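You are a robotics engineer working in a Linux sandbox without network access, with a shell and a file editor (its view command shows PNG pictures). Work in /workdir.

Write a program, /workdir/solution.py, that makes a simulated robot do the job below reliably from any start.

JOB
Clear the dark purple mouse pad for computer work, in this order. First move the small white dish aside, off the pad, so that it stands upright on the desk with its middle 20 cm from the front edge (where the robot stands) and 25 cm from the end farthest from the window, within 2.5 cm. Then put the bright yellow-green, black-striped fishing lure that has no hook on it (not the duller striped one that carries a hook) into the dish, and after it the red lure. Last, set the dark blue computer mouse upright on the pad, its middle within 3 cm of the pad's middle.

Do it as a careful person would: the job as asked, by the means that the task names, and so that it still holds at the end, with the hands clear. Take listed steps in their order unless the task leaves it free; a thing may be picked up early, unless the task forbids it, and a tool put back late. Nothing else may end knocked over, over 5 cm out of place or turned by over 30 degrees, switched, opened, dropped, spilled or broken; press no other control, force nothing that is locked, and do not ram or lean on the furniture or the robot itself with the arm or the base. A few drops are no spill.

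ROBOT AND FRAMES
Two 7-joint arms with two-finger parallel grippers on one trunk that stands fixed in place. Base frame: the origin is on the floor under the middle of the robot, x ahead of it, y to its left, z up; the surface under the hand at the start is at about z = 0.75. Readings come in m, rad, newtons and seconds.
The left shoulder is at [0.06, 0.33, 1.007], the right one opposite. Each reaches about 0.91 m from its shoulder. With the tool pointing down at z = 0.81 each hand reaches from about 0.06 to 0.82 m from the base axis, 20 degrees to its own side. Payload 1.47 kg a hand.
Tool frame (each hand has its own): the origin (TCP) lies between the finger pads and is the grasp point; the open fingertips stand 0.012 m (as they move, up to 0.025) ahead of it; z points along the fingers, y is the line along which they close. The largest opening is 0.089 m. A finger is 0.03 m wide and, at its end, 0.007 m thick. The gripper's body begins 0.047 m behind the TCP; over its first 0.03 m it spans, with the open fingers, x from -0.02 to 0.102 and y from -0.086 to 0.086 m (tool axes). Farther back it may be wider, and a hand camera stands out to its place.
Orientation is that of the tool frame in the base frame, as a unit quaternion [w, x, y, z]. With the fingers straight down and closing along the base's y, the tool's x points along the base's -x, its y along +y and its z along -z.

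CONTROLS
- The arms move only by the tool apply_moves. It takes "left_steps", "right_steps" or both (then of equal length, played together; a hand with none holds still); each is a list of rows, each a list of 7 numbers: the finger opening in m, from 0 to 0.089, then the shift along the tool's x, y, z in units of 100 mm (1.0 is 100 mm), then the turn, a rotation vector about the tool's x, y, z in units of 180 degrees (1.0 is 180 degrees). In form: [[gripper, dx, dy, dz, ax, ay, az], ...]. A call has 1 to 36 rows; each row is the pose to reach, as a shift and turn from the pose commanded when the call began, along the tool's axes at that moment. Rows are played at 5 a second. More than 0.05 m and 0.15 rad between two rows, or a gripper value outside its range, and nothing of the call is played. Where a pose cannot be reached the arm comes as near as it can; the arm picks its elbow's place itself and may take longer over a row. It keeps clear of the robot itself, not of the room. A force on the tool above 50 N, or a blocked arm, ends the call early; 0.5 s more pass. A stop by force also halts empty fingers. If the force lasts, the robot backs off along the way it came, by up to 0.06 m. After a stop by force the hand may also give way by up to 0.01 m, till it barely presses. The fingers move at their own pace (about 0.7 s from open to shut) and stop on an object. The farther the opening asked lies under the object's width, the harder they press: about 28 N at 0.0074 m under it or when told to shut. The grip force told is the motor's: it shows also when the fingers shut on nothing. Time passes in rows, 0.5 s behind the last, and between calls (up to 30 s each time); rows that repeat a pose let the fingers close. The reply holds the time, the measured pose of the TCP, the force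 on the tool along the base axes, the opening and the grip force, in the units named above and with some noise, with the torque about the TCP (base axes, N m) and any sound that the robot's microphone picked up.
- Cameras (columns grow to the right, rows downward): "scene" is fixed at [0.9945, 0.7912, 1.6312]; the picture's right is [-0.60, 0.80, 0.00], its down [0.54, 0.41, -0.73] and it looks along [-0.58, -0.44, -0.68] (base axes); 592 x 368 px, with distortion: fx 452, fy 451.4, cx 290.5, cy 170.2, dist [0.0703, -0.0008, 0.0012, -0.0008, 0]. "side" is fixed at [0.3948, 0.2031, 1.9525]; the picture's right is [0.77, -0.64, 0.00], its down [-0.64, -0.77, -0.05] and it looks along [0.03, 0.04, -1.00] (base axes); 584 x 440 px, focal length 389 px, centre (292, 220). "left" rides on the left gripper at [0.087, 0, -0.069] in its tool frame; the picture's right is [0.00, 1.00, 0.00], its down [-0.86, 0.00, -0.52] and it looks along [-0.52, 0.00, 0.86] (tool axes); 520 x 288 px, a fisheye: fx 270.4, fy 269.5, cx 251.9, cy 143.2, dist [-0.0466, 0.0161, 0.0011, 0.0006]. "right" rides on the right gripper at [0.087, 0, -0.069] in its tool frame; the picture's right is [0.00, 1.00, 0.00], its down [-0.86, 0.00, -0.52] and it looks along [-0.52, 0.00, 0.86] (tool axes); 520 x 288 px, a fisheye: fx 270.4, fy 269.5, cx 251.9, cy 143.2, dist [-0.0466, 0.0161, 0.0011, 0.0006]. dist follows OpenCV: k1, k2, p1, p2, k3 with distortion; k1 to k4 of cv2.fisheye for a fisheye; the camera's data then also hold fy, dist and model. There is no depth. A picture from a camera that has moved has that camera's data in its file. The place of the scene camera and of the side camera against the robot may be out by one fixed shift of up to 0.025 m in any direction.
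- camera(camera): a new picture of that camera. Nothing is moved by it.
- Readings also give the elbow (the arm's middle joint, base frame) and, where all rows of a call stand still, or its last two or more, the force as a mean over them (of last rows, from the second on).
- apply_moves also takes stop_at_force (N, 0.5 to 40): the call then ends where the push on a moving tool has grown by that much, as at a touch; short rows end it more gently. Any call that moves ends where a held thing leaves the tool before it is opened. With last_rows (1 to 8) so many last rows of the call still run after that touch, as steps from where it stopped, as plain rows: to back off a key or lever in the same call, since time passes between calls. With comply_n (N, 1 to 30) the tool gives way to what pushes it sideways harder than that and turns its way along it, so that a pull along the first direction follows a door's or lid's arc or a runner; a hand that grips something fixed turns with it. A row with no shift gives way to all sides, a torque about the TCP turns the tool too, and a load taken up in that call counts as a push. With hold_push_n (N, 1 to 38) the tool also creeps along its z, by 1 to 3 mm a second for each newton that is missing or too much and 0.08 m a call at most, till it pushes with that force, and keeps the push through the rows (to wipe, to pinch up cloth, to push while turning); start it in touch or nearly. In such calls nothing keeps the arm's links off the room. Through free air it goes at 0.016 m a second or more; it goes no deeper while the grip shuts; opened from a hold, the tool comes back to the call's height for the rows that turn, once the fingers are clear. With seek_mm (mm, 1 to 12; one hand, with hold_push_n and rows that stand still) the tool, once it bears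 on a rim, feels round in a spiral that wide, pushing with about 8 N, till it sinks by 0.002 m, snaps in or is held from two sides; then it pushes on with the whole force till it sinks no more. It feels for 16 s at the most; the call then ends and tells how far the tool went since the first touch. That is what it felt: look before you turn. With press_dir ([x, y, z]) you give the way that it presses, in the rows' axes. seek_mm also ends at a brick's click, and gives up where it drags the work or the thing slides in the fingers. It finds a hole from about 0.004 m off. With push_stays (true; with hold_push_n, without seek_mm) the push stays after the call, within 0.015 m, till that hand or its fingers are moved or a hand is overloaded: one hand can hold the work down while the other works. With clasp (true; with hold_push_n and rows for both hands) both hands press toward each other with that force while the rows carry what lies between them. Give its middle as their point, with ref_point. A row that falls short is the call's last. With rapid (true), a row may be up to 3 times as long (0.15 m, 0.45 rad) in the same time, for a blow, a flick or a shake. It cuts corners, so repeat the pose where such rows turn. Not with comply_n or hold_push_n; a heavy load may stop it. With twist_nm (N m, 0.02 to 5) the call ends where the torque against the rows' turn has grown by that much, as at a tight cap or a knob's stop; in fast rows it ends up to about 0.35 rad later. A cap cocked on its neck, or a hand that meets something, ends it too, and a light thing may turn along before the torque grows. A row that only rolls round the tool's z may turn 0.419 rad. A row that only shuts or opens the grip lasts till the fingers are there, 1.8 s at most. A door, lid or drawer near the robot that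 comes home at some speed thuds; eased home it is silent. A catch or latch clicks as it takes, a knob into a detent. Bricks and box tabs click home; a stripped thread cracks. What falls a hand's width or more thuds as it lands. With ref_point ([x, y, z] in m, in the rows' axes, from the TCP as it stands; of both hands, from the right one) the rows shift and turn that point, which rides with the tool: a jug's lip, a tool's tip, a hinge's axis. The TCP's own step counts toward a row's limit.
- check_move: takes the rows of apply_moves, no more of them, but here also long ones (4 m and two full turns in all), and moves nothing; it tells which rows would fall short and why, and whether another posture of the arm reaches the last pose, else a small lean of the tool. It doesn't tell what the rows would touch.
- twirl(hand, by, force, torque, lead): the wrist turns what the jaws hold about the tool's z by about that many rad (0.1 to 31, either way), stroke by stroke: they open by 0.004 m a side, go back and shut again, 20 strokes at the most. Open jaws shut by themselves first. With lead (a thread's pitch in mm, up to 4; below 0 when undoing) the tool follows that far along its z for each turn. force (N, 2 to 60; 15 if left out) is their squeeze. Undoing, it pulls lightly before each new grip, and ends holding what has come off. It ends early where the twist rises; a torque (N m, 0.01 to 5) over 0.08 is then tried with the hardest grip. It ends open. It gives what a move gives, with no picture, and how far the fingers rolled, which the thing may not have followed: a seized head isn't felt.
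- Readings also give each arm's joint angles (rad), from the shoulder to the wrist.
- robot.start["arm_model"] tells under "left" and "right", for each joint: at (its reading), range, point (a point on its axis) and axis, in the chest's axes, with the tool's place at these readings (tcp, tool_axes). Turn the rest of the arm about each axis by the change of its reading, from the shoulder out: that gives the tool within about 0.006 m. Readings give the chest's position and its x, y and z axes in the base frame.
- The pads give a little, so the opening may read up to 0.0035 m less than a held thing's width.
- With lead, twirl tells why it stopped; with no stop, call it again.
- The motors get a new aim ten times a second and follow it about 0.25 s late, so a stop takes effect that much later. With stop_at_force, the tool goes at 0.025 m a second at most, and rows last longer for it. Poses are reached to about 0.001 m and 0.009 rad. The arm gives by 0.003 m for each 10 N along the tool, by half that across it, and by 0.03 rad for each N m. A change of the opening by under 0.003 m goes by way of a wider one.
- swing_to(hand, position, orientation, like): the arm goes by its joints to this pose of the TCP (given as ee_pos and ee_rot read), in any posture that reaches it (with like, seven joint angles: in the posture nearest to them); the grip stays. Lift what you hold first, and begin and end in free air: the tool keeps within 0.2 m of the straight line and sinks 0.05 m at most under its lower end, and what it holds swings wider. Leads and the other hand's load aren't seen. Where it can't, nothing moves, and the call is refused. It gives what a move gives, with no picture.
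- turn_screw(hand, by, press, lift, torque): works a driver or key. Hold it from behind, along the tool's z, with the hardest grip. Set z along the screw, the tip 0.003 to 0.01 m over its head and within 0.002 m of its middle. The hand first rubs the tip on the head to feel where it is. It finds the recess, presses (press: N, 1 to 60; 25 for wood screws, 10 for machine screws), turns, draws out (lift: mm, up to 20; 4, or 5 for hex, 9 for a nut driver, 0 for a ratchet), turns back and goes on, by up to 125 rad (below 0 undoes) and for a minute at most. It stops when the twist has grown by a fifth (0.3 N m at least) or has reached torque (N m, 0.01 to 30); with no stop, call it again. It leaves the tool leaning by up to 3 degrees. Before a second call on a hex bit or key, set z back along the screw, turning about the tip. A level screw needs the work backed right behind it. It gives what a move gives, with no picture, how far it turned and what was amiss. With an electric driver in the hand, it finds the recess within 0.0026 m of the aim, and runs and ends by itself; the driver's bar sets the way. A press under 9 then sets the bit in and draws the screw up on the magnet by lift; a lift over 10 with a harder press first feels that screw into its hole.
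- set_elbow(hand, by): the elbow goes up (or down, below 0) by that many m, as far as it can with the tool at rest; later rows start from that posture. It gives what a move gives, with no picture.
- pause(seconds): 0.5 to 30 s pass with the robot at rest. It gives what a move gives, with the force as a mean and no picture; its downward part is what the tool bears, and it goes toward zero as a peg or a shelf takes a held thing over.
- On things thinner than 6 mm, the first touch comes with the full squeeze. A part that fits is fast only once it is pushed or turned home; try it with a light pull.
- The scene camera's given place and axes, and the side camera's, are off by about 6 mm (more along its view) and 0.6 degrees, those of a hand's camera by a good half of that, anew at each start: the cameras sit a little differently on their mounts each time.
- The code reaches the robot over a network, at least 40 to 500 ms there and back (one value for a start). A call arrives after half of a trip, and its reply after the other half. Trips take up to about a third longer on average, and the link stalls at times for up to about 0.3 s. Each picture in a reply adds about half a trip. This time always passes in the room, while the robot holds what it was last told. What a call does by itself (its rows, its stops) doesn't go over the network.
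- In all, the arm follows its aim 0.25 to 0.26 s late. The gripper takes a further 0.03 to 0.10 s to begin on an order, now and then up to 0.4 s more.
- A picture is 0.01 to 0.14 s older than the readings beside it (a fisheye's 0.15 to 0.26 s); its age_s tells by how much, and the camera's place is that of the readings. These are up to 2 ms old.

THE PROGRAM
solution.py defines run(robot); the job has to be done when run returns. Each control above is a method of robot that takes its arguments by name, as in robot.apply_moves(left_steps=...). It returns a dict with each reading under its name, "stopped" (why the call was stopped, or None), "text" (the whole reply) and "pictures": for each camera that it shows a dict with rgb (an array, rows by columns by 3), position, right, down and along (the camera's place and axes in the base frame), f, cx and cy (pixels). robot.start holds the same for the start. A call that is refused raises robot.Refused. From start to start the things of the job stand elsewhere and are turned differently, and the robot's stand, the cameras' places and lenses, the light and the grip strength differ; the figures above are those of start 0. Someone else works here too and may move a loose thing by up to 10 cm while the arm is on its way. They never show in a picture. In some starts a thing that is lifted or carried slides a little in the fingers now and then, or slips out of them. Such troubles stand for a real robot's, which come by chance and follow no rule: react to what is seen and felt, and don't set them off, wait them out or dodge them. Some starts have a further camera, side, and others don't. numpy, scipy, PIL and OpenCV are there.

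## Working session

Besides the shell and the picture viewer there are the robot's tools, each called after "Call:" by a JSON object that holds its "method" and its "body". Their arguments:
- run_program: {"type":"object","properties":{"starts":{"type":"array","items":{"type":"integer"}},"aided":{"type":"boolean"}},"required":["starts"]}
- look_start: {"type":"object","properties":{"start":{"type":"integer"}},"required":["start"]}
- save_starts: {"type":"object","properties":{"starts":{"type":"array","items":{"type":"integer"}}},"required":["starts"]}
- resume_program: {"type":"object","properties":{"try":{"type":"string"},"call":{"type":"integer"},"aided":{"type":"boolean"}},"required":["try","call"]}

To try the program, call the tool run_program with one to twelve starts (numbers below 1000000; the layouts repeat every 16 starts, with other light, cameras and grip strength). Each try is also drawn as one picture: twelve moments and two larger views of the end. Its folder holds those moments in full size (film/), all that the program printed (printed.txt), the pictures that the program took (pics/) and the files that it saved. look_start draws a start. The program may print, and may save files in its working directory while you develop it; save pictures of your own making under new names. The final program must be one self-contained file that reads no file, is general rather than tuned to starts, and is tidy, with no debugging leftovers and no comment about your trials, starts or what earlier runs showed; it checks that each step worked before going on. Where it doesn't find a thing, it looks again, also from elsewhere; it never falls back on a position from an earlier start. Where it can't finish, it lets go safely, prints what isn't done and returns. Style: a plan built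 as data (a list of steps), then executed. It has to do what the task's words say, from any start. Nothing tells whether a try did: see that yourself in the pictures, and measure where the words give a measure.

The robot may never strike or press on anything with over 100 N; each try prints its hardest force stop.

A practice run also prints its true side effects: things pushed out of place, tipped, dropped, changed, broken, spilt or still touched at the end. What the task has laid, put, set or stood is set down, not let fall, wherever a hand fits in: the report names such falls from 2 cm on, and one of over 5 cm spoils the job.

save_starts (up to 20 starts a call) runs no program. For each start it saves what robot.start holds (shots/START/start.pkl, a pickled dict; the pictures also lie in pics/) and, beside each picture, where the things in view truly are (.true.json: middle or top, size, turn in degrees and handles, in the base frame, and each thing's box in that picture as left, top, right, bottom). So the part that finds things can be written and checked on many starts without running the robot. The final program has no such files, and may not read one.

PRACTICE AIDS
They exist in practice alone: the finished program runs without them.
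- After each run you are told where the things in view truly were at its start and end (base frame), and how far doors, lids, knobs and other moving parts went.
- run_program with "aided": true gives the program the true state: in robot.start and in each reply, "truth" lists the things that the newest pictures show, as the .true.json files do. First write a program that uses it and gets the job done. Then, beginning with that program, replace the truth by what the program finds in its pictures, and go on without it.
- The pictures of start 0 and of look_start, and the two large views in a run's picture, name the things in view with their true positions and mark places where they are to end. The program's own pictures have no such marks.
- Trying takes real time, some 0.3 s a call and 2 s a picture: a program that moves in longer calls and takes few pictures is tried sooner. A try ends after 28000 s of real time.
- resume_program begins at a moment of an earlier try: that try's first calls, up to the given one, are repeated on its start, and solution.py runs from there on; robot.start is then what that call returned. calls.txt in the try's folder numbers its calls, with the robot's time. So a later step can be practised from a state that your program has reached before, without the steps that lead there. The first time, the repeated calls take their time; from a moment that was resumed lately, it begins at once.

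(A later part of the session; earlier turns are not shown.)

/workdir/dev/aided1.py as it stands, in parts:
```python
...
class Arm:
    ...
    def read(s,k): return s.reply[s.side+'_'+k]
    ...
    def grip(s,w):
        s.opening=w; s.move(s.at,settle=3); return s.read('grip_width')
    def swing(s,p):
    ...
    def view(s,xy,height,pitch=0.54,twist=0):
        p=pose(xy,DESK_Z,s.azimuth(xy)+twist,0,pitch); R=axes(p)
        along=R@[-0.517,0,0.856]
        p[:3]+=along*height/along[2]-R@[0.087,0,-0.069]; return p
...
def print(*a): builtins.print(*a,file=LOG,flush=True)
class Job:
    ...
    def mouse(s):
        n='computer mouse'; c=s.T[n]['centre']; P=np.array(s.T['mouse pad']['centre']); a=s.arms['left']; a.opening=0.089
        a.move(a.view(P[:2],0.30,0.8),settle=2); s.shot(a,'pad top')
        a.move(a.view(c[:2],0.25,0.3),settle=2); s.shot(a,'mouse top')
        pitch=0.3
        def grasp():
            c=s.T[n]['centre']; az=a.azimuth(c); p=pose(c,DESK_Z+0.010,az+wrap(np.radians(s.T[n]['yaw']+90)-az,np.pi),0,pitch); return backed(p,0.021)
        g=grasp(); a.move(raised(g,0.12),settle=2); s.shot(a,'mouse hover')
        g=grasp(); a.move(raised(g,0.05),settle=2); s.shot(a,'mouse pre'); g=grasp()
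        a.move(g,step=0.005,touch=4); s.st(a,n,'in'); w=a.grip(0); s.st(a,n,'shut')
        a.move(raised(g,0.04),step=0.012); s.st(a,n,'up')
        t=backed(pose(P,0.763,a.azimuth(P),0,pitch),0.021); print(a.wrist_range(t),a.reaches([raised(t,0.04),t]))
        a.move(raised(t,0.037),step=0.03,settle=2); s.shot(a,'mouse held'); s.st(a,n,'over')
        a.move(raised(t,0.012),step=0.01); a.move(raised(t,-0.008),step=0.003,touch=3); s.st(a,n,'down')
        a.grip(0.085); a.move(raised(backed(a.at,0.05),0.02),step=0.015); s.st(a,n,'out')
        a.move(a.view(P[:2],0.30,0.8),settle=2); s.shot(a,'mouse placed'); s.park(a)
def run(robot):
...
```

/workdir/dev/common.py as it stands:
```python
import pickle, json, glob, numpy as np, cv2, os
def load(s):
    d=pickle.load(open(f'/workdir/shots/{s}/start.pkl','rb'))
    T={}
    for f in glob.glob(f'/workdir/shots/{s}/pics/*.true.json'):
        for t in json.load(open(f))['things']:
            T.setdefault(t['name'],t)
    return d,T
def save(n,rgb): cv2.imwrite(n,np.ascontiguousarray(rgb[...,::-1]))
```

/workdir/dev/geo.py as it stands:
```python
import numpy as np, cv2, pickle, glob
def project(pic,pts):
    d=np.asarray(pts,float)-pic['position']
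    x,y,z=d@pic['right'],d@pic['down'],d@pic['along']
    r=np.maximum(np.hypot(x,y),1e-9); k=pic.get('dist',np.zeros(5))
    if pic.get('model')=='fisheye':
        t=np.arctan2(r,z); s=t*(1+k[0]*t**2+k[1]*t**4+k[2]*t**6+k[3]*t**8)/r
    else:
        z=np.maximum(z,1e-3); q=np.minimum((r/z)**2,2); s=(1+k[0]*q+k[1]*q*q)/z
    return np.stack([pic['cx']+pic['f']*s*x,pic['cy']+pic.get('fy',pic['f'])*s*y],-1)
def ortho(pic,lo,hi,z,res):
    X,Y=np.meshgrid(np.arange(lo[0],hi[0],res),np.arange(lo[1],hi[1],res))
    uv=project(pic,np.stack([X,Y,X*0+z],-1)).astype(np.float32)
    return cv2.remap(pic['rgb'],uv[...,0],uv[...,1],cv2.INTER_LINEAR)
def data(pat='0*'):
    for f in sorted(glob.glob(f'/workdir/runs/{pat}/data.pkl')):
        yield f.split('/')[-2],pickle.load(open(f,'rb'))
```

View /workdir/dev/a.png

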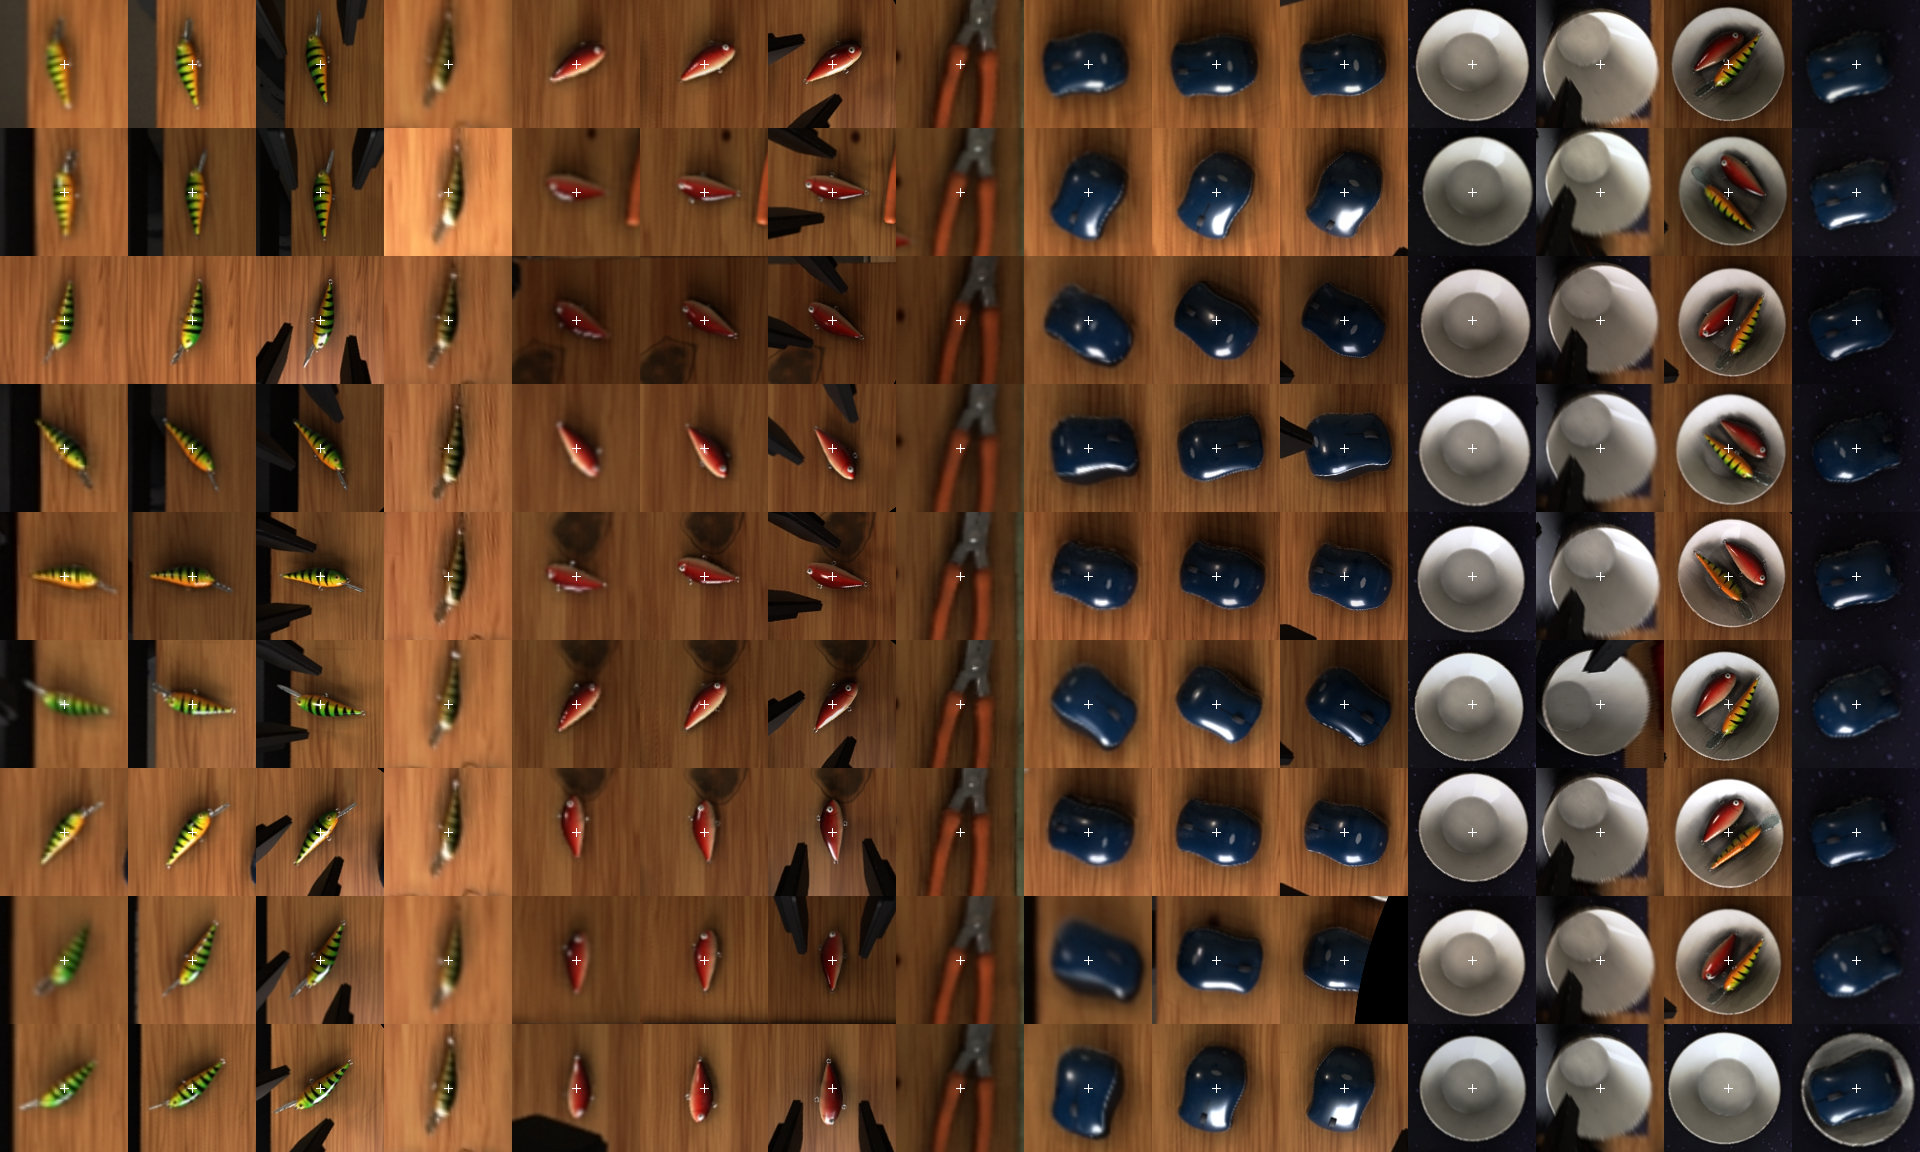

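```bash
cd /workdir; python3 - <<'E'
import sys; sys.path.insert(0,'dev')
from geo import *
from common import save
for name,D in data():
    prev={}
    for d in D:
        for n in ('trinket dish','lime lure','red lure','computer mouse','mouse pad'):
            if n in d['truth']:
                c=np.array(d['truth'][n]['centre'])
                if n in prev and np.linalg.norm(c-prev[n][0])>0.012 and not any(k in d['tag'] for k in('held','placed')): print(name,n,prev[n],'->',c,d['tag'],d['truth'][n]['yaw'])
                prev[n]=(c,d['tag'],d['truth'][n]['yaw'])
# colours
import collections
S=collections.defaultdict(list)
for name,D in data():
    for d in D:
        if d['tag'] not in('near','far','scene') : continue
        F=np.array(d['known']['desk front']['top'])
        K=d['known']; P=np.array(K['mouse pad']['centre'])
        pts={'wood mid':F+[0.13,-0.3,0],'wood left':F+[0.1,0.35,0],'wood right':F+[0.1,-0.55,0],'pad':P+[-0.07,-0.09,0],'pad2':P+[0.07,0.08,0],'laptop':F+[0.6,0.3,0.02],'dish':P+[0,0,0.01],'mouse':np.array(K['computer mouse']['centre'])+[0,0,0.015],'red':K['red lure']['centre'],'pliers':F+[0.385,-0.47,0.012],'floor':F+[0,-0.68,0],'side table':F+[0.5,-0.68,0],'scale':F+[0.27,0,0.028]}
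        for k,p in pts.items():
            u,v=project(d['pic'],p); h,w=d['pic']['rgb'].shape[:2]
            if 3<u<w-3 and 3<v<(190 if d['tag']!='scene' else h-3): S[k,d['tag']=='scene'].append(np.median(d['pic']['rgb'][int(v)-1:int(v)+2,int(u)-1:int(u)+2].reshape(-1,3),0))
for k in sorted(S):
    a=np.array(S[k])+4; L=np.log(a); f=np.c_[a[:,1]-4,L[:,0]-L[:,1],L[:,1]-L[:,2]]
    print(k,len(a),'G',f[:,0].min(),f[:,0].max(),'r/g',np.percentile(f[:,1],[0,50,100]).round(2),'g/b',np.percentile(f[:,2],[0,50,100]).round(2))
E
```

```text
007_start18 computer mouse (array([0.35 , 0.097, 0.769]), 'mouse hover', -100.0) -> [0.353 0.03  0.769] mouse pre -103.0
007_start22 computer mouse (array([ 0.268, -0.05 ,  0.769]), 'mouse hover', -78.0) -> [ 0.351 -0.047  0.769] mouse pre -78.0
('dish', False) 18 G 109.0 191.0 r/g [0.03 0.05 0.09] g/b [0.06 0.08 0.14]
('dish', True) 9 G 129.0 180.0 r/g [-0.04  0.06  0.1 ] g/b [0.02 0.09 0.12]
('floor', False) 14 G 28.0 67.0 r/g [0.06 0.13 0.2 ] g/b [0.07 0.18 0.25]
('floor', True) 9 G 7.0 47.0 r/g [0.   0.14 0.19] g/b [0.   0.2  0.28]
('laptop', False) 4 G 28.0 46.0 r/g [0.02 0.03 0.09] g/b [-0.05 -0.01  0.02]
('laptop', True) 2 G 53.0 77.0 r/g [-0.08 -0.01  0.05] g/b [-0.11 -0.05  0.  ]
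('mouse', False) 17 G 16.0 239.0 r/g [-0.8  -0.45 -0.01] g/b [-0.52 -0.36  0.  ]
('mouse', True) 9 G 19.0 79.0 r/g [-0.59 -0.44  0.39] g/b [-0.46 -0.33  0.61]
('pad', False) 18 G 12.0 35.0 r/g [0.   0.05 0.17] g/b [-0.32 -0.24 -0.14]
('pad', True) 9 G 14.0 59.0 r/g [-0.1   0.11  0.4 ] g/b [-0.29 -0.22  0.53]
('pad2', False) 18 G 14.0 33.0 r/g [0.03 0.12 0.2 ] g/b [-0.51 -0.35 -0.27]
('pad2', True) 9 G 15.0 61.0 r/g [-0.08  0.09  0.19] g/b [-0.42 -0.32 -0.18]
('pliers', False) 18 G 25.0 81.0 r/g [0.73 0.78 0.98] g/b [0.6  0.64 0.97]
('pliers', True) 7 G 13.0 68.0 r/g [0.34 0.69 0.83] g/b [0.5  0.63 0.75]
('red', False) 21 G 13.0 187.0 r/g [0.22 1.37 1.7 ] g/b [0.13 0.27 0.38]
('red', True) 9 G 12.0 96.0 r/g [0.44 0.75 1.5 ] g/b [0.25 0.48 0.88]
('scale', False) 18 G 41.0 161.0 r/g [-0.06 -0.02  0.03] g/b [-0.07 -0.04  0.04]
('scale', True) 9 G 36.0 159.0 r/g [-0.09  0.01  0.04] g/b [-0.09 -0.02  0.03]
('side table', False) 18 G 51.0 78.0 r/g [0.23 0.32 0.39] g/b [0.4  0.5  0.55]
('wood left', False) 9 G 137.0 200.0 r/g [0.21 0.29 0.4 ] g/b [0.4  0.47 0.5 ]
('wood left', True) 9 G 109.0 182.0 r/g [0.15 0.37 0.5 ] g/b [0.32 0.58 0.62]
('wood mid', False) 18 G 61.0 87.0 r/g [0.43 0.48 0.54] g/b [0.53 0.63 0.69]
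('wood mid', True) 9 G 63.0 82.0 r/g [0.37 0.49 0.51] g/b [0.52 0.65 0.69]
('wood right', False) 18 G 51.0 76.0 r/g [0.41 0.45 0.5 ] g/b [0.6  0.65 0.74]
('wood right', True) 9 G 55.0 82.0 r/g [0.34 0.46 0.53] g/b [0.58 0.66 0.68]
```

Call:
{"method": "save_starts", "body": {"starts": [100,101,102,103,104,105,106,107,108,109,110,111,112,113,114,115,116,117,118,119]}}

```text
shots/100: start.pkl, pics/000_scene.true.json, pics/000_right.true.json, pics/000_left.true.json, pics/000_side.true.json
shots/101: start.pkl, pics/000_scene.true.json, pics/000_right.true.json, pics/000_left.true.json, pics/000_side.true.json
shots/102: start.pkl, pics/000_scene.true.json, pics/000_right.true.json, pics/000_left.true.json, pics/000_side.true.json
shots/103: start.pkl, pics/000_scene.true.json, pics/000_right.true.json, pics/000_left.true.json, pics/000_side.true.json
shots/104: start.pkl, pics/000_scene.true.json, pics/000_right.true.json, pics/000_left.true.json, pics/000_side.true.json
shots/105: start.pkl, pics/000_scene.true.json, pics/000_right.true.json, pics/000_left.true.json, pics/000_side.true.json
shots/106: start.pkl, pics/000_scene.true.json, pics/000_right.true.json, pics/000_left.true.json, pics/000_side.true.json
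shots/107: start.pkl, pics/000_scene.true.json, pics/000_right.true.json, pics/000_left.true.json, pics/000_side.true.json
shots/108: start.pkl, pics/000_scene.true.json, pics/000_right.true.json, pics/000_left.true.json, pics/000_side.true.json
shots/109: start.pkl, pics/000_scene.true.json, pics/000_right.true.json, pics/000_left.true.json, pics/000_side.true.json
shots/110: start.pkl, pics/000_scene.true.json, pics/000_right.true.json, pics/000_left.true.json, pics/000_side.true.json
shots/111: start.pkl, pics/000_scene.true.json, pics/000_right.true.json, pics/000_left.true.json, pics/000_side.true.json
shots/112: start.pkl, pics/000_scene.true.json, pics/000_right.true.json, pics/000_left.true.json, pics/000_side.true.json
shots/113: start.pkl, pics/000_scene.true.json, pics/000_right.true.json, pics/000_left.true.json, pics/000_side.true.json
shots/114: start.pkl, pics/000_scene.true.json, pics/000_right.true.json, pics/000_left.true.json, pics/000_side.true.json
shots/115: start.pkl, pics/000_scene.true.json, pics/000_right.true.json, pics/000_left.true.json, pics/000_side.true.json
shots/116: start.pkl, pics/000_scene.true.json, pics/000_right.true.json, pics/000_left.true.json, pics/000_side.true.json
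shots/117: start.pkl, pics/000_scene.true.json, pics/000_right.true.json, pics/000_left.true.json, pics/000_side.true.json
shots/118: start.pkl, pics/000_scene.true.json, pics/000_right.true.json, pics/000_left.true.json, pics/000_side.true.json
shots/119: start.pkl, pics/000_scene.true.json, pics/000_right.true.json, pics/000_left.true.json, pics/000_side.true.json
```

Call:
{"method": "save_starts", "body": {"starts": [120,121,122,123,124,125,126,127,128,129,130,131,132,133,134,135,136,137,138,139]}}

```text
shots/120: start.pkl, pics/000_scene.true.json, pics/000_right.true.json, pics/000_left.true.json, pics/000_side.true.json
shots/121: start.pkl, pics/000_scene.true.json, pics/000_right.true.json, pics/000_left.true.json, pics/000_side.true.json
shots/122: start.pkl, pics/000_scene.true.json, pics/000_right.true.json, pics/000_left.true.json, pics/000_side.true.json
shots/123: start.pkl, pics/000_scene.true.json, pics/000_right.true.json, pics/000_left.true.json, pics/000_side.true.json
shots/124: start.pkl, pics/000_scene.true.json, pics/000_right.true.json, pics/000_left.true.json, pics/000_side.true.json
shots/125: start.pkl, pics/000_scene.true.json, pics/000_right.true.json, pics/000_left.true.json, pics/000_side.true.json
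shots/126: start.pkl, pics/000_scene.true.json, pics/000_right.true.json, pics/000_left.true.json, pics/000_side.true.json
shots/127: start.pkl, pics/000_scene.true.json, pics/000_right.true.json, pics/000_left.true.json, pics/000_side.true.json
shots/128: start.pkl, pics/000_scene.true.json, pics/000_right.true.json, pics/000_left.true.json, pics/000_side.true.json
shots/129: start.pkl, pics/000_scene.true.json, pics/000_right.true.json, pics/000_left.true.json, pics/000_side.true.json
shots/130: start.pkl, pics/000_scene.true.json, pics/000_right.true.json, pics/000_left.true.json, pics/000_side.true.json
shots/131: start.pkl, pics/000_scene.true.json, pics/000_right.true.json, pics/000_left.true.json, pics/000_side.true.json
shots/132: start.pkl, pics/000_scene.true.json, pics/000_right.true.json, pics/000_left.true.json, pics/000_side.true.json
shots/133: start.pkl, pics/000_scene.true.json, pics/000_right.true.json, pics/000_left.true.json, pics/000_side.true.json
shots/134: start.pkl, pics/000_scene.true.json, pics/000_right.true.json, pics/000_left.true.json, pics/000_side.true.json
shots/135: start.pkl, pics/000_scene.true.json, pics/000_right.true.json, pics/000_left.true.json, pics/000_side.true.json
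shots/136: start.pkl, pics/000_scene.true.json, pics/000_right.true.json, pics/000_left.true.json, pics/000_side.true.json
shots/137: start.pkl, pics/000_scene.true.json, pics/000_right.true.json, pics/000_left.true.json, pics/000_side.true.json
shots/138: start.pkl, pics/000_scene.true.json, pics/000_right.true.json, pics/000_left.true.json, pics/000_side.true.json
shots/139: start.pkl, pics/000_scene.true.json, pics/000_right.true.json, pics/000_left.true.json, pics/000_side.true.json
```

```bash
cd /workdir
python3 - <<'E'
import sys; sys.path.insert(0,'dev')
from geo import *
from common import *
import collections
S=collections.defaultdict(list)
def views():
    for name,D in data():
        for d in D: yield name,d['tag'],d['pic'],d['known']
    for s in os.listdir('shots'):
        d,T=load(s)
        for c,p in d['pictures'].items(): yield s,c,p,T
for name,tag,p,K in views():
    if 'held' in tag or 'placed' in tag or 'dish' in tag or 'mouse' in tag or 'pad' in tag: continue
    F=np.array(K['desk front']['top'])
    for n,c in (('lime',K.get('lime lure',{}).get('centre')),('perch',F+[0.386,0.296,0.007])):
        if c is None or (n=='lime' and 'red' in tag): continue
        c=np.array(c); u,v=project(p,c); h,w=p['rgb'].shape[:2]
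        fish=p.get('model')=='fisheye'
        if not(20<u<w-20 and 15<v<(190 if fish else h-10)): continue
        im=cv2.GaussianBlur(ortho(p,c-0.06,c+0.06,0.758,0.001).astype(np.float32),(0,0),1.0)+4
        a=np.log(im[...,0]/im[...,1]); b=np.log(im[...,1]/im[...,2])
        f=np.sort((b-1.2*np.maximum(a,-0.1)).ravel())[::-1]
        S[n,'fixed' if not fish else 'close' if 'lure' in tag else 'hand'].append((f[60],f[200],f[400]))
for k in sorted(S):
    a=np.array(S[k]); print(k,len(a),[np.percentile(a[:,i],[0,5,50,95,100]).round(2).tolist() for i in range(3)])
E
```

```text
('lime', 'close') 27 [[1.53, 1.6, 1.69, 1.84, 1.86], [1.3, 1.36, 1.48, 1.66, 1.68], [0.95, 0.98, 1.22, 1.44, 1.5]]
('lime', 'fixed') 121 [[0.95, 1.21, 1.59, 1.89, 2.06], [0.69, 0.92, 1.21, 1.48, 1.58], [0.4, 0.63, 0.93, 1.17, 1.26]]
('lime', 'hand') 38 [[0.52, 0.8, 1.64, 1.84, 1.92], [0.4, 0.57, 1.3, 1.51, 1.6], [0.27, 0.39, 1.03, 1.25, 1.36]]
('perch', 'fixed') 104 [[0.08, 0.34, 0.87, 1.08, 1.15], [0.06, 0.2, 0.64, 0.77, 0.8], [0.05, 0.09, 0.42, 0.56, 0.6]]
('perch', 'hand') 19 [[0.49, 0.54, 0.93, 1.06, 1.08], [0.35, 0.39, 0.68, 0.76, 0.77], [0.29, 0.3, 0.49, 0.54, 0.57]]
```

```bash
cd /workdir; cat > dev/p1_base.py <<'E'
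"""Clear the mouse pad: dish aside, both lures into the dish, the mouse onto the pad.

Lengths are in metres and angles in radians, in the robot's base frame.  A hand pose is the
array (x, y, z, yaw, roll, pitch): yaw is the heading of the hand's camera side, roll leans
the fingers along their closing line, and pitch leans them toward the camera side.
"""
from collections import namedtuple
from itertools import product

import cv2
import numpy as np
from scipy import ndimage
from scipy.spatial.transform import Rotation

Step = namedtuple("Step", "thing goal")
PLAN = [
    Step("dish", "place on the desk"),
    Step("lime lure", "dish"),
    Step("red lure", "dish"),
    Step("mouse", "pad"),
]

DESK_Z = 0.75
FROM_FRONT, FROM_END = 0.20, 0.25
DISH_RADIUS, DISH_HEIGHT = 0.055, 0.024
PAD_SIDES, PAD_HEIGHT = (0.19, 0.23), 0.003
WORK_MIDDLE, WORK_SPAN = np.array([0.52, 0.05]), np.array([0.40, 0.62])
FULL_OPENING = 0.089


class Setback(Exception):
    """An action did not work out, and the step has to begin anew."""


# ---------------------------------------------------------------- geometry

def wrap(angle, period=2 * np.pi):
    return (angle + period / 2) % period - period / 2


def unit(angle):
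    return np.stack([np.cos(angle), np.sin(angle)], -1)


def bearing(vector):
    return np.arctan2(vector[1], vector[0])


def distance(a, b):
    return float(np.linalg.norm(np.subtract(a[:2], b[:2])))


def pose(xy, z, yaw, roll=0.0, pitch=0.0):
    return np.array([xy[0], xy[1], z, yaw, roll, pitch], float)


def axes(p):
    """The tool's axes at a pose, as the columns of a matrix."""
    return Rotation.from_euler("ZXY", [p[3], np.pi + p[4], p[5]]).as_matrix()


def raised(p, height):
    return p + [0, 0, height, 0, 0, 0]


def backed(p, length):
    """The pose drawn back along the fingers."""
    return p - np.r_[axes(p)[:, 2] * length, 0, 0, 0]


def tip_lead(opening):
    """How far the fingertips stand ahead of the TCP: they swing forward as they shut."""
    return np.sqrt(0.055 ** 2 - (opening / 2 - 0.009) ** 2) - 0.030


def tips_at(xy, lowest, opening, yaw, roll=0.0, pitch=0.0):
    """The pose with the fingertips either side of xy and their lowest corner at a height."""
    p = pose(xy, lowest, yaw, roll, pitch)
    corner = np.abs(axes(p)[2, :2]) @ [0.015, opening / 2 + 0.007]
    return backed(raised(p, corner), tip_lead(opening))


E
cat > dev/p2_sight.py <<'E'
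# ---------------------------------------------------------------- seeing

Sighting = namedtuple("Sighting", "xy heading score")
Shape = namedtuple("Shape", "xy heading length width taper")


class View:
    """A picture with its camera; in a hand's picture the fingers are masked out."""

    def __init__(self, picture, hand=None, opening=FULL_OPENING):
        self.picture = picture
        self.clear = np.ones(picture["rgb"].shape[:2], np.uint8)
        if hand is None:
            return
        finger = [(0.016, 0.009, tip_lead(opening) + 0.001), (0.016, 0.018, -0.010)]
        knuckle = [(0.018, 0.022, -0.008), (0.020, 0.045, -0.045)]
        for side, part in product((-1, 1), (finger, knuckle)):
            corners = [hand[:3] + axes(hand) @ [x, side * (opening / 2 + y), z]
                       for half, thick, z in part for x in (-half, half) for y in (0, thick)]
            outline = cv2.convexHull(np.int32(self.pixels(corners)))
            cv2.fillConvexPoly(self.clear, outline, 0)
        self.clear = cv2.erode(self.clear, np.ones((11, 11), np.uint8))

    def pixels(self, points):
        cam = self.picture
        rays = np.asarray(points, float) - cam["position"]
        x, y, z = rays @ cam["right"], rays @ cam["down"], rays @ cam["along"]
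        r = np.maximum(np.hypot(x, y), 1e-9)
        k = cam.get("dist", np.zeros(4))
        if cam.get("model") == "fisheye":
            t = np.arctan2(r, z)
            gain = t * np.polyval([k[3], k[2], k[1], k[0], 1], t * t) / r
        else:
            z = np.maximum(z, 1e-3)
            gain = np.polyval([k[1], k[0], 1], np.minimum((r / z) ** 2, 2)) / z
        return np.stack([cam["cx"] + cam["f"] * gain * x,
                         cam["cy"] + cam.get("fy", cam["f"]) * gain * y], -1)

    def sample(self, xy, z):
        """The colours at a 2-d array of places on a level, and which of them are in view."""
        uv = self.pixels(np.dstack([xy, np.full(xy.shape[:2], z)])).astype(np.float32)
        rgb = cv2.remap(self.picture["rgb"], uv, None, cv2.INTER_LINEAR, None, cv2.BORDER_REPLICATE)
        return rgb.astype(np.float32), cv2.remap(self.clear, uv, None, cv2.INTER_NEAREST) > 0

    def steepness(self, xy):
        """The sine of the angle under which the camera looks down on a place."""
        eye = self.picture["position"]
        height = eye[2] - DESK_Z
        return height / np.hypot(height, np.linalg.norm(xy - eye[:2], axis=-1))


class Patch:
    """Part of a view as seen from straight above, with colours that ignore brightness."""

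    def __init__(self, view, middle, span, z, cell=None):
        span = np.broadcast_to(span, 2)
        self.cell = cell or (0.001 if span.max() < 0.2 else 0.002)
        xs, ys = (np.arange(m - s, m + s, self.cell) for m, s in zip(middle, span))
        self.xy = np.dstack(np.meshgrid(xs, ys))
        rgb, self.seen = view.sample(self.xy, z)
        red, green, blue = cv2.split(cv2.GaussianBlur(rgb, (0, 0), 0.9) + 4)
        self.light = green
        self.red = np.log(red / green)
        self.yellow = np.log(green / blue)
        self.wood = (self.red > 0.17) & (self.red < 0.85) & (self.yellow > 0.3) & (self.yellow < 1.0)
        self.purple = (self.yellow < -0.12) & (self.red > -0.1) & (self.red < 0.4)

    def morph(self, mask, operation, size):
        n = int(size / self.cell) | 1
        disc = cv2.getStructuringElement(cv2.MORPH_ELLIPSE, (n, n))
        return cv2.morphologyEx(mask.astype(np.uint8), operation, disc) > 0

    def blobs(self, mask, bridge, least_area):
        """The connected parts of a mask, once gaps up to `bridge` wide are closed."""
        labels, _ = ndimage.label(self.morph(mask & self.seen, cv2.MORPH_CLOSE, bridge))
        areas = np.bincount(labels.ravel()) * self.cell ** 2
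        return [labels == i for i in np.flatnonzero(areas > least_area) if i]

    def hull(self, mask):
        filled = np.zeros(mask.shape, np.uint8)
        cv2.fillConvexPoly(filled, cv2.convexHull(cv2.findNonZero(mask.astype(np.uint8))), 1)
        return filled > 0

    def shape(self, mask):
        """A blob's centroid, long axis and size; the heading points to its thicker end."""
        points = self.xy[mask]
        middle = points.mean(0)
        frame = np.linalg.eigh(np.cov(points.T))[1][:, ::-1]
        low, high = np.percentile((points - middle) @ frame, [0.5, 99.5], axis=0)
        taper = -(low[0] + high[0]) / 2
        return Shape(middle, bearing(frame[:, 0] * np.copysign(1, taper)), *(high - low), abs(taper))

    def fringe(self, mask, width):
        return self.morph(mask, cv2.MORPH_DILATE, 2 * width) & ~mask

    def whole(self, mask):
        """Whether a blob lies in full view, not cut off by a finger or a border."""
        inner = mask[2:-2, 2:-2].sum() == mask.sum()
        return inner and self.seen[self.fringe(mask, 0.002)].mean() > 0.93


def find_lime_lure(view, middle, span):
    """Lure-sized yellow-green blobs; the score tells the bright lure from the dull one."""
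    patch = Patch(view, middle, span, DESK_Z + 0.008)
    lime = patch.yellow - 1.2 * np.maximum(patch.red, -0.1)
    for blob in patch.blobs((lime > 0.5) & (patch.light > 22), 0.009, 2e-4):
        shape = patch.shape(patch.hull(blob))
        if 0.04 < shape.length < 0.095 and 0.007 < shape.width < 0.032 and patch.whole(blob):
            vivid = np.sort(lime[blob])[-int(2e-4 / patch.cell ** 2)]
            yield Sighting(shape.xy + 0.006 * unit(shape.heading), shape.heading, vivid)


def find_red_lure(view, middle, span):
    """Lure-sized red blobs, scored by their size and by how freely they lie."""
    patch = Patch(view, middle, span, DESK_Z + 0.007)
    for blob in patch.blobs((patch.red - patch.yellow > 0.45) & (patch.red > 0.55), 0.009, 2e-4):
        body = patch.hull(blob)
        shape = patch.shape(body)
        if 0.035 < shape.length < 0.075 and 0.009 < shape.width < 0.032 and patch.whole(blob):
            around = patch.fringe(body, 0.015)
            free = (patch.wood | patch.purple | (patch.light > 70))[around].mean()
            score = 0.4 + free - 12 * abs(shape.length - 0.053) - 25 * abs(shape.width - 0.018)
            yield Sighting(shape.xy, shape.heading, score + min(0.0, 3 * patch.yellow[blob].mean()))


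def find_mouse(view, middle, span):
    """Mouse-sized dark blue blobs, together with their black flanks and highlights."""
    patch = Patch(view, middle, span, DESK_Z + 0.020)
    for blob in patch.blobs((patch.red < -0.15) & (patch.yellow < -0.12), 0.012, 1.2e-3):
        body = patch.hull(blob)
        around = patch.fringe(body, 0.020)
        if patch.purple[around].mean() < 0.3:
            flank = around & ~patch.wood & patch.seen
            flank = patch.morph(body | flank, cv2.MORPH_OPEN, 0.035)
            if (flank & ~body).sum() < 0.45 * body.sum():
                body |= flank
        shape = patch.shape(body)
        if 0.06 < shape.length < 0.125 and 0.04 < shape.width < 0.09 and patch.whole(body):
            dark = np.median(patch.light[blob]) < 90
            score = 0.8 + 0.6 * dark - 8 * abs(shape.length - 0.086) - 8 * abs(shape.width - 0.062)
            yield Sighting(shape.xy, shape.heading, score)


def fit_rim(view, guess, z):
    """Fit the dish's rim near a guess; returns its middle and the share of it that is seen."""
    spokes = unit(np.linspace(0, 2 * np.pi, 72, endpoint=False))
    middle = np.array(guess, float)
    for reach in (0.012, 0.006, 0.004):
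        radii = DISH_RADIUS + np.arange(-reach, reach, 0.0005)
        rgb, seen = view.sample(middle + spokes[:, None] * radii[:, None], z)
        fall = -ndimage.gaussian_filter1d(np.log(rgb[..., 2] + 10), 2.0, axis=1, order=1)
        edge = radii[fall.argmax(1)] - DISH_RADIUS
        good = seen.all(1) & (fall.max(1) > 0.02)
        if good.sum() < 20:
            return middle, 0.0
        terms = np.c_[spokes, np.ones(len(spokes))]
        weight = good * 1.0
        for _ in range(8):
            fit = np.linalg.lstsq(terms * weight[:, None], edge * weight, rcond=None)[0]
            miss = np.abs(edge - terms @ fit)
            weight = good / np.hypot(1, (miss / 0.0012) ** 2)
        middle += fit[:2]
    return middle, (good & (miss < 0.0015)).mean() * (abs(fit[2]) < 0.004)


def find_dish(view, middle, span):
    """Colourless bright discs of the dish's size, scored by how round their rim is."""
    z = DESK_Z + DISH_HEIGHT + 0.0015
    patch = Patch(view, middle, span, z, 0.002)
    white = patch.seen & (patch.light > 55) & (np.abs(patch.red) < 0.22) & (np.abs(patch.yellow) < 0.3)
    radius = np.hypot(*np.mgrid[-36:37, -36:37]) * patch.cell / DISH_RADIUS
    wall, outside = (radius > 0.6) & (radius < 0.95), (radius > 1.05) & (radius < 1.3)
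    match = cv2.filter2D(np.float32(white), -1, wall / wall.sum() - outside / outside.sum())
    for guess in patch.xy[(match == ndimage.maximum_filter(match, 41)) & (match > 0.35)]:
        centre, share = fit_rim(view, guess, z)
        if share > 0.3:
            yield Sighting(centre, 0.0, 0.55 + share)


def find_pad(view, middle, span):
    """Dark purple rectangles of the pad's size."""
    patch = Patch(view, middle, span, DESK_Z + PAD_HEIGHT, 0.002)
    for blob in patch.blobs(patch.morph(patch.purple, cv2.MORPH_OPEN, 0.008), 0.012, 0.012):
        centre, sides, angle = cv2.minAreaRect(np.float32(patch.xy[blob]))
        misfit = np.abs(np.sort(sides) - PAD_SIDES).max()
        if misfit < 0.04:
            yield Sighting(np.array(centre), np.radians(angle), 1.4 - 20 * misfit)


def find_dish_place(view, middle, span):
    """The dish's place, measured from the desk's front edge and from its right end.

    The window is on the robot's left, so the right end is the one farthest from it.
    """
    patch = Patch(view, middle, span, DESK_Z, 0.002)
    wood = patch.morph(patch.wood & (patch.yellow > 0.38) & (patch.light > 25), cv2.MORPH_OPEN, 0.02)
    for desk in patch.blobs(wood, 0.01, 0.04):
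        beyond = patch.seen & ~patch.morph(desk, cv2.MORPH_DILATE, 0.004)
        front = edge_line(patch.xy, desk, beyond)
        if front is None:
            continue
        desk = desk & (patch.xy @ front[0] - front[1] < 0.33)
        end = edge_line(patch.xy.swapaxes(0, 1), desk.T, beyond.T)
        if end is not None and abs(front[0] @ end[0]) < 0.06:
            place = np.linalg.solve([front[0], end[0]], [front[1] + FROM_FRONT, end[1] + FROM_END])
            yield Sighting(place, bearing(front[0]), 0.4 + view.steepness(place - [0.1, 0.15]))


def edge_line(xy, desk, beyond):
    """The line where the desk begins along the rows of a patch: (inward normal, offset)."""
    first = desk.argmax(1)
    rows = np.flatnonzero((first > 4) & beyond[np.arange(len(first)), first - 4])
    if len(rows) < 60:
        return None
    points = xy[rows, first[rows]]
    dx, dy, x, y = cv2.fitLine(np.float32(points * 1000), cv2.DIST_WELSCH, 3, 0.01, 0.001).ravel()
    normal = np.array([dy, -dx], float)
    normal *= np.sign(normal @ (xy[0, 1] - xy[0, 0]))
    offset = normal @ [x / 1000, y / 1000]
    return (normal, offset) if (np.abs(points @ normal - offset) < 0.004).sum() >= 60 else None


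FINDERS = {
    "dish": find_dish,
    "lime lure": find_lime_lure,
    "red lure": find_red_lure,
    "mouse": find_mouse,
    "pad": find_pad,
    "place on the desk": find_dish_place,
}
LIKELY, SURE = 0.6, 1.0


def sightings(view, name, middle=WORK_MIDDLE, span=WORK_SPAN):
    """What a view shows of a thing round a place, the best first."""
    found = [s for s in FINDERS[name](view, middle, span) if s.score > LIKELY]
    return sorted(found, key=lambda s: -s.score)


E
cat > dev/evalp.py <<'E'
import sys; sys.path.insert(0,'/workdir/dev')
import collections,time
from geo import data
from common import load,save,os
exec(open('/workdir/dev/p1_base.py').read()+open('/workdir/dev/p2_sight.py').read())
TN={'dish':'trinket dish','lime lure':'lime lure','red lure':'red lure','mouse':'computer mouse','pad':'mouse pad'}
def mkview(d):
    if not d['read']: return View(d['pic'])
    w,x,y,z=d['read']['ee_rot']; R=Rotation.from_quat([x,y,z,w]).as_matrix()
    e=Rotation.from_matrix(R).as_euler('ZXY'); p=np.r_[d['read']['ee_pos'],e[0],e[1]-np.pi,e[2]]
    return View(d['pic'],p,d['read']['grip_width'])
def truth(K,n):
    if n=='place on the desk': return np.array(K['desk front']['top'][:2])+[0.065,-0.37],0
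    t=K.get(TN[n])
    if t is None: return None,None
    return np.array(t['centre'][:2]),np.radians(t['yaw']+(90 if n=='mouse' else 0))
def report(S):
    for k in sorted(S):
        a=np.array([x for x in S[k] if x is not None]).reshape(-1,4); 
        if len(a): print(k,len(a),'/',len(S[k]),'along %.1f+-%.1f across %.1f+-%.1f max %.1f ang max %.0f score'%(a[:,0].mean(),a[:,0].std(),a[:,1].mean(),a[:,1].std(),np.hypot(a[:,0],a[:,1]).max(),np.abs(a[:,2]).max()),np.percentile(a[:,3],[0,50]).round(2))
        else: print(k,0,'/',len(S[k]))
def err(s,c,h,n):
    if n in('dish','pad','place on the desk'): return (*((s.xy-c)*1000),0,s.score)
    e=(s.xy-c)*1000; return (e@unit(h),e@unit(h+np.pi/2),np.degrees(wrap(s.heading-h,2*np.pi if n=='lime lure' else np.pi)),s.score)
if __name__=='__main__':
    S=collections.defaultdict(list); FP=collections.defaultdict(list); t0=time.time()
    for name,D in data(sys.argv[1] if len(sys.argv)>1 else '00[67]*'):
        for i,d in enumerate(D):
            v=mkview(d); tag=d['tag']
            if tag in('near','far','scene'):
                for n in FINDERS:
                    c,h=truth(d['known'],n); L=sightings(v,n); hit=[s for s in L if distance(s.xy,c)<0.05]
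                    S[n,tag+' '+d['cam'][0]].append(err(hit[0],c,h,n) if hit else None)
                    FP[n]+=[(round(float(s.score),2),name[-2:],i,s.xy.round(2).tolist()) for s in L if distance(s.xy,c)>=0.05]
            else:
                ns=[n for n in TN if tag.startswith(n) and 'held' not in tag]
                if 'lure held' in tag or 'lure placed' in tag: ns.append('dish')
                if 'red lure placed' in tag: ns.append('lime lure')
                if 'mouse held' in tag or 'mouse placed' in tag: ns.append('pad')
                if name.endswith('23') and ('held' in tag or 'placed' in tag): continue
                for n in ns:
                    c,h=truth(d['known'],n); L=sightings(v,n,c+0.01,0.17); hit=[s for s in L if distance(s.xy,c)<0.05]
                    S[n,tag].append(err(hit[0],c,h,n) if hit else None)
    report(S); print(time.time()-t0)
    for n in FP: print('FP',n,len(FP[n]),sorted(FP[n])[::-1][:5])
E
python3 dev/evalp.py
```

```text
('dish', 'dish hover') 9 / 9 along 1.1+-2.7 across 1.5+-3.4 max 8.9 ang max 0 score [1.4  1.42]
('dish', 'dish placed') 8 / 8 along 0.9+-2.3 across 0.6+-2.2 max 4.4 ang max 0 score [1.27 1.55]
('dish', 'dish pre') 9 / 9 along 1.3+-2.8 across 2.6+-4.3 max 10.7 ang max 0 score [1.23 1.31]
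('dish', 'dish top') 9 / 9 along 1.0+-2.4 across 1.0+-2.4 max 5.7 ang max 0 score [1.55 1.55]
('dish', 'far l') 9 / 9 along 2.0+-3.4 across -0.8+-1.7 max 8.3 ang max 0 score [1.55 1.55]
('dish', 'far r') 9 / 9 along 0.2+-3.0 across 1.3+-3.9 max 8.6 ang max 0 score [1.52 1.55]
('dish', 'lime lure held') 8 / 8 along 1.0+-2.0 across 1.6+-1.9 max 5.1 ang max 0 score [1.19 1.22]
('dish', 'lime lure placed') 8 / 8 along 0.7+-1.9 across 1.3+-1.8 max 4.5 ang max 0 score [1.55 1.55]
('dish', 'near l') 0 / 9
('dish', 'near r') 0 / 9
('dish', 'red lure held') 8 / 8 along 1.0+-2.7 across -0.4+-2.3 max 5.7 ang max 0 score [1.15 1.18]
('dish', 'red lure placed') 8 / 8 along 1.5+-2.3 across 0.4+-1.7 max 4.7 ang max 0 score [1.55 1.55]
('dish', 'scene s') 9 / 9 along 0.4+-11.6 across 4.4+-9.8 max 27.9 ang max 0 score [1.51 1.55]
('lime lure', 'far l') 1 / 9 along -4.7+-0.0 across 2.3+-0.0 max 5.2 ang max 180 score [1.36 1.36]
('lime lure', 'far r') 1 / 9 along 6.1+-0.0 across 10.6+-0.0 max 12.2 ang max 179 score [1.07 1.07]
('lime lure', 'lime lure hover') 9 / 9 along -2.9+-2.5 across 1.7+-2.0 max 6.4 ang max 180 score [1.45 1.51]
('lime lure', 'lime lure placed') 8 / 8 along -3.4+-2.8 across 1.8+-3.0 max 8.8 ang max 180 score [0.8  1.33]
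('lime lure', 'lime lure pre') 9 / 9 along -3.0+-2.6 across 1.8+-1.8 max 6.4 ang max 180 score [1.43 1.5 ]
('lime lure', 'lime lure top') 9 / 9 along -2.5+-2.6 across 1.4+-2.3 max 6.0 ang max 180 score [1.31 1.46]
('lime lure', 'near l') 9 / 9 along -3.5+-3.7 across 1.7+-2.4 max 10.6 ang max 180 score [1.17 1.31]
('lime lure', 'near r') 6 / 9 along -4.4+-6.3 across 3.9+-5.1 max 20.8 ang max 178 score [0.72 1.22]
('lime lure', 'red lure placed') 7 / 8 along -2.9+-2.4 across 1.8+-3.0 max 6.9 ang max 180 score [0.75 1.33]
('lime lure', 'scene s') 9 / 9 along 4.9+-10.9 across 4.7+-14.5 max 36.3 ang max 180 score [0.91 1.23]
('mouse', 'far l') 3 / 9 along -2.2+-5.3 across 1.2+-0.5 max 8.3 ang max 4 score [1.35 1.36]
('mouse', 'far r') 0 / 9
('mouse', 'mouse hover') 9 / 9 along 1.0+-3.4 across -0.5+-1.4 max 6.4 ang max 2 score [1.32 1.33]
('mouse', 'mouse placed') 8 / 8 along 2.8+-4.2 across -1.5+-2.6 max 10.3 ang max 6 score [1.28 1.32]
('mouse', 'mouse pre') 7 / 9 along -0.4+-3.6 across -0.8+-1.2 max 7.0 ang max 24 score [1.22 1.31]
('mouse', 'mouse top') 9 / 9 along 0.5+-3.1 across -0.4+-1.6 max 6.4 ang max 3 score [1.32 1.33]
('mouse', 'near l') 9 / 9 along 2.1+-5.2 across -0.5+-2.2 max 9.6 ang max 11 score [1.26 1.36]
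('mouse', 'near r') 5 / 9 along -0.1+-6.0 across 2.9+-2.4 max 9.9 ang max 15 score [1.14 1.16]
('mouse', 'scene s') 8 / 9 along 4.5+-12.0 across -5.1+-13.2 max 39.6 ang max 28 score [1.08 1.22]
('pad', 'far l') 9 / 9 along 1.1+-3.8 across 0.2+-1.7 max 8.0 ang max 0 score [1.2  1.24]
('pad', 'far r') 9 / 9 along -0.7+-3.2 across -0.9+-4.3 max 9.1 ang max 0 score [1.08 1.2 ]
('pad', 'mouse held') 7 / 8 along 7.3+-3.9 across 0.4+-1.6 max 13.0 ang max 0 score [0.86 1.09]
('pad', 'mouse placed') 8 / 8 along 0.6+-2.6 across 0.3+-1.8 max 6.3 ang max 0 score [1.24 1.28]
('pad', 'near l') 0 / 9
('pad', 'near r') 0 / 9
('pad', 'pad top') 9 / 9 along 0.2+-2.7 across -0.0+-1.6 max 6.1 ang max 0 score [1.24 1.28]
('pad', 'scene s') 9 / 9 along 2.8+-11.0 across 3.7+-10.1 max 30.2 ang max 0 score [1.04 1.24]
('place on the desk', 'far l') 0 / 9
('place on the desk', 'far r') 0 / 9
('place on the desk', 'near l') 9 / 9 along 0.6+-3.9 across -2.0+-5.9 max 13.1 ang max 0 score [0.95 0.98]
('place on the desk', 'near r') 9 / 9 along 1.7+-3.5 across 1.3+-4.5 max 10.3 ang max 0 score [1.27 1.28]
('place on the desk', 'scene s') 9 / 9 along 0.4+-16.6 across 0.5+-13.8 max 43.7 ang max 0 score [0.91 1.14]
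('red lure', 'far l') 7 / 9 along -2.2+-3.4 across 1.6+-3.9 max 8.2 ang max 4 score [1.09 1.18]
('red lure', 'far r') 9 / 9 along -0.8+-2.7 across 2.6+-2.3 max 6.5 ang max 3 score [1.11 1.18]
('red lure', 'near l') 4 / 9 along -4.1+-6.2 across 1.4+-1.1 max 13.4 ang max 2 score [0.98 1.23]
('red lure', 'near r') 1 / 9 along -1.9+-0.0 across -0.5+-0.0 max 1.9 ang max 1 score [1.13 1.13]
('red lure', 'red lure hover') 9 / 9 along -3.2+-3.0 across 1.6+-1.8 max 8.4 ang max 2 score [1.27 1.31]
('red lure', 'red lure placed') 8 / 8 along -4.8+-1.8 across 3.1+-2.7 max 8.6 ang max 1 score [0.66 0.82]
('red lure', 'red lure pre') 9 / 9 along -3.0+-3.5 across 1.4+-1.7 max 8.6 ang max 3 score [1.27 1.31]
('red lure', 'red lure top') 9 / 9 along -2.9+-2.5 across 1.1+-2.3 max 8.3 ang max 2 score [1.27 1.29]
('red lure', 'scene s') 8 / 9 along -8.7+-13.7 across 2.2+-8.4 max 38.4 ang max 5 score [1.   1.11]
18.57710313796997
FP dish 31 [(1.08, '19', 0, [0.11, -0.28]), (1.08, '19', 0, [0.1, 0.33]), (1.06, '19', 0, [0.1, 0.33]), (1.05, '23', 4, [0.14, 0.36]), (1.05, '23', 4, [0.14, -0.25])]
FP lime lure 7 [(0.7, '23', 1, [0.72, 0.57]), (0.69, '22', 4, [0.72, 0.51]), (0.66, '11', 1, [0.77, 0.57]), (0.64, '20', 4, [0.73, 0.52]), (0.64, '17', 1, [0.72, 0.52])]
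FP red lure 6 [(1.05, '16', 3, [0.85, 0.14]), (1.02, '19', 3, [0.85, 0.15]), (1.02, '16', 3, [0.85, 0.08]), (0.99, '19', 4, [0.84, 0.16]), (0.87, '21', 4, [0.87, 0.1])]
FP mouse 0 []
FP pad 0 []
FP place on the desk 0 []
```

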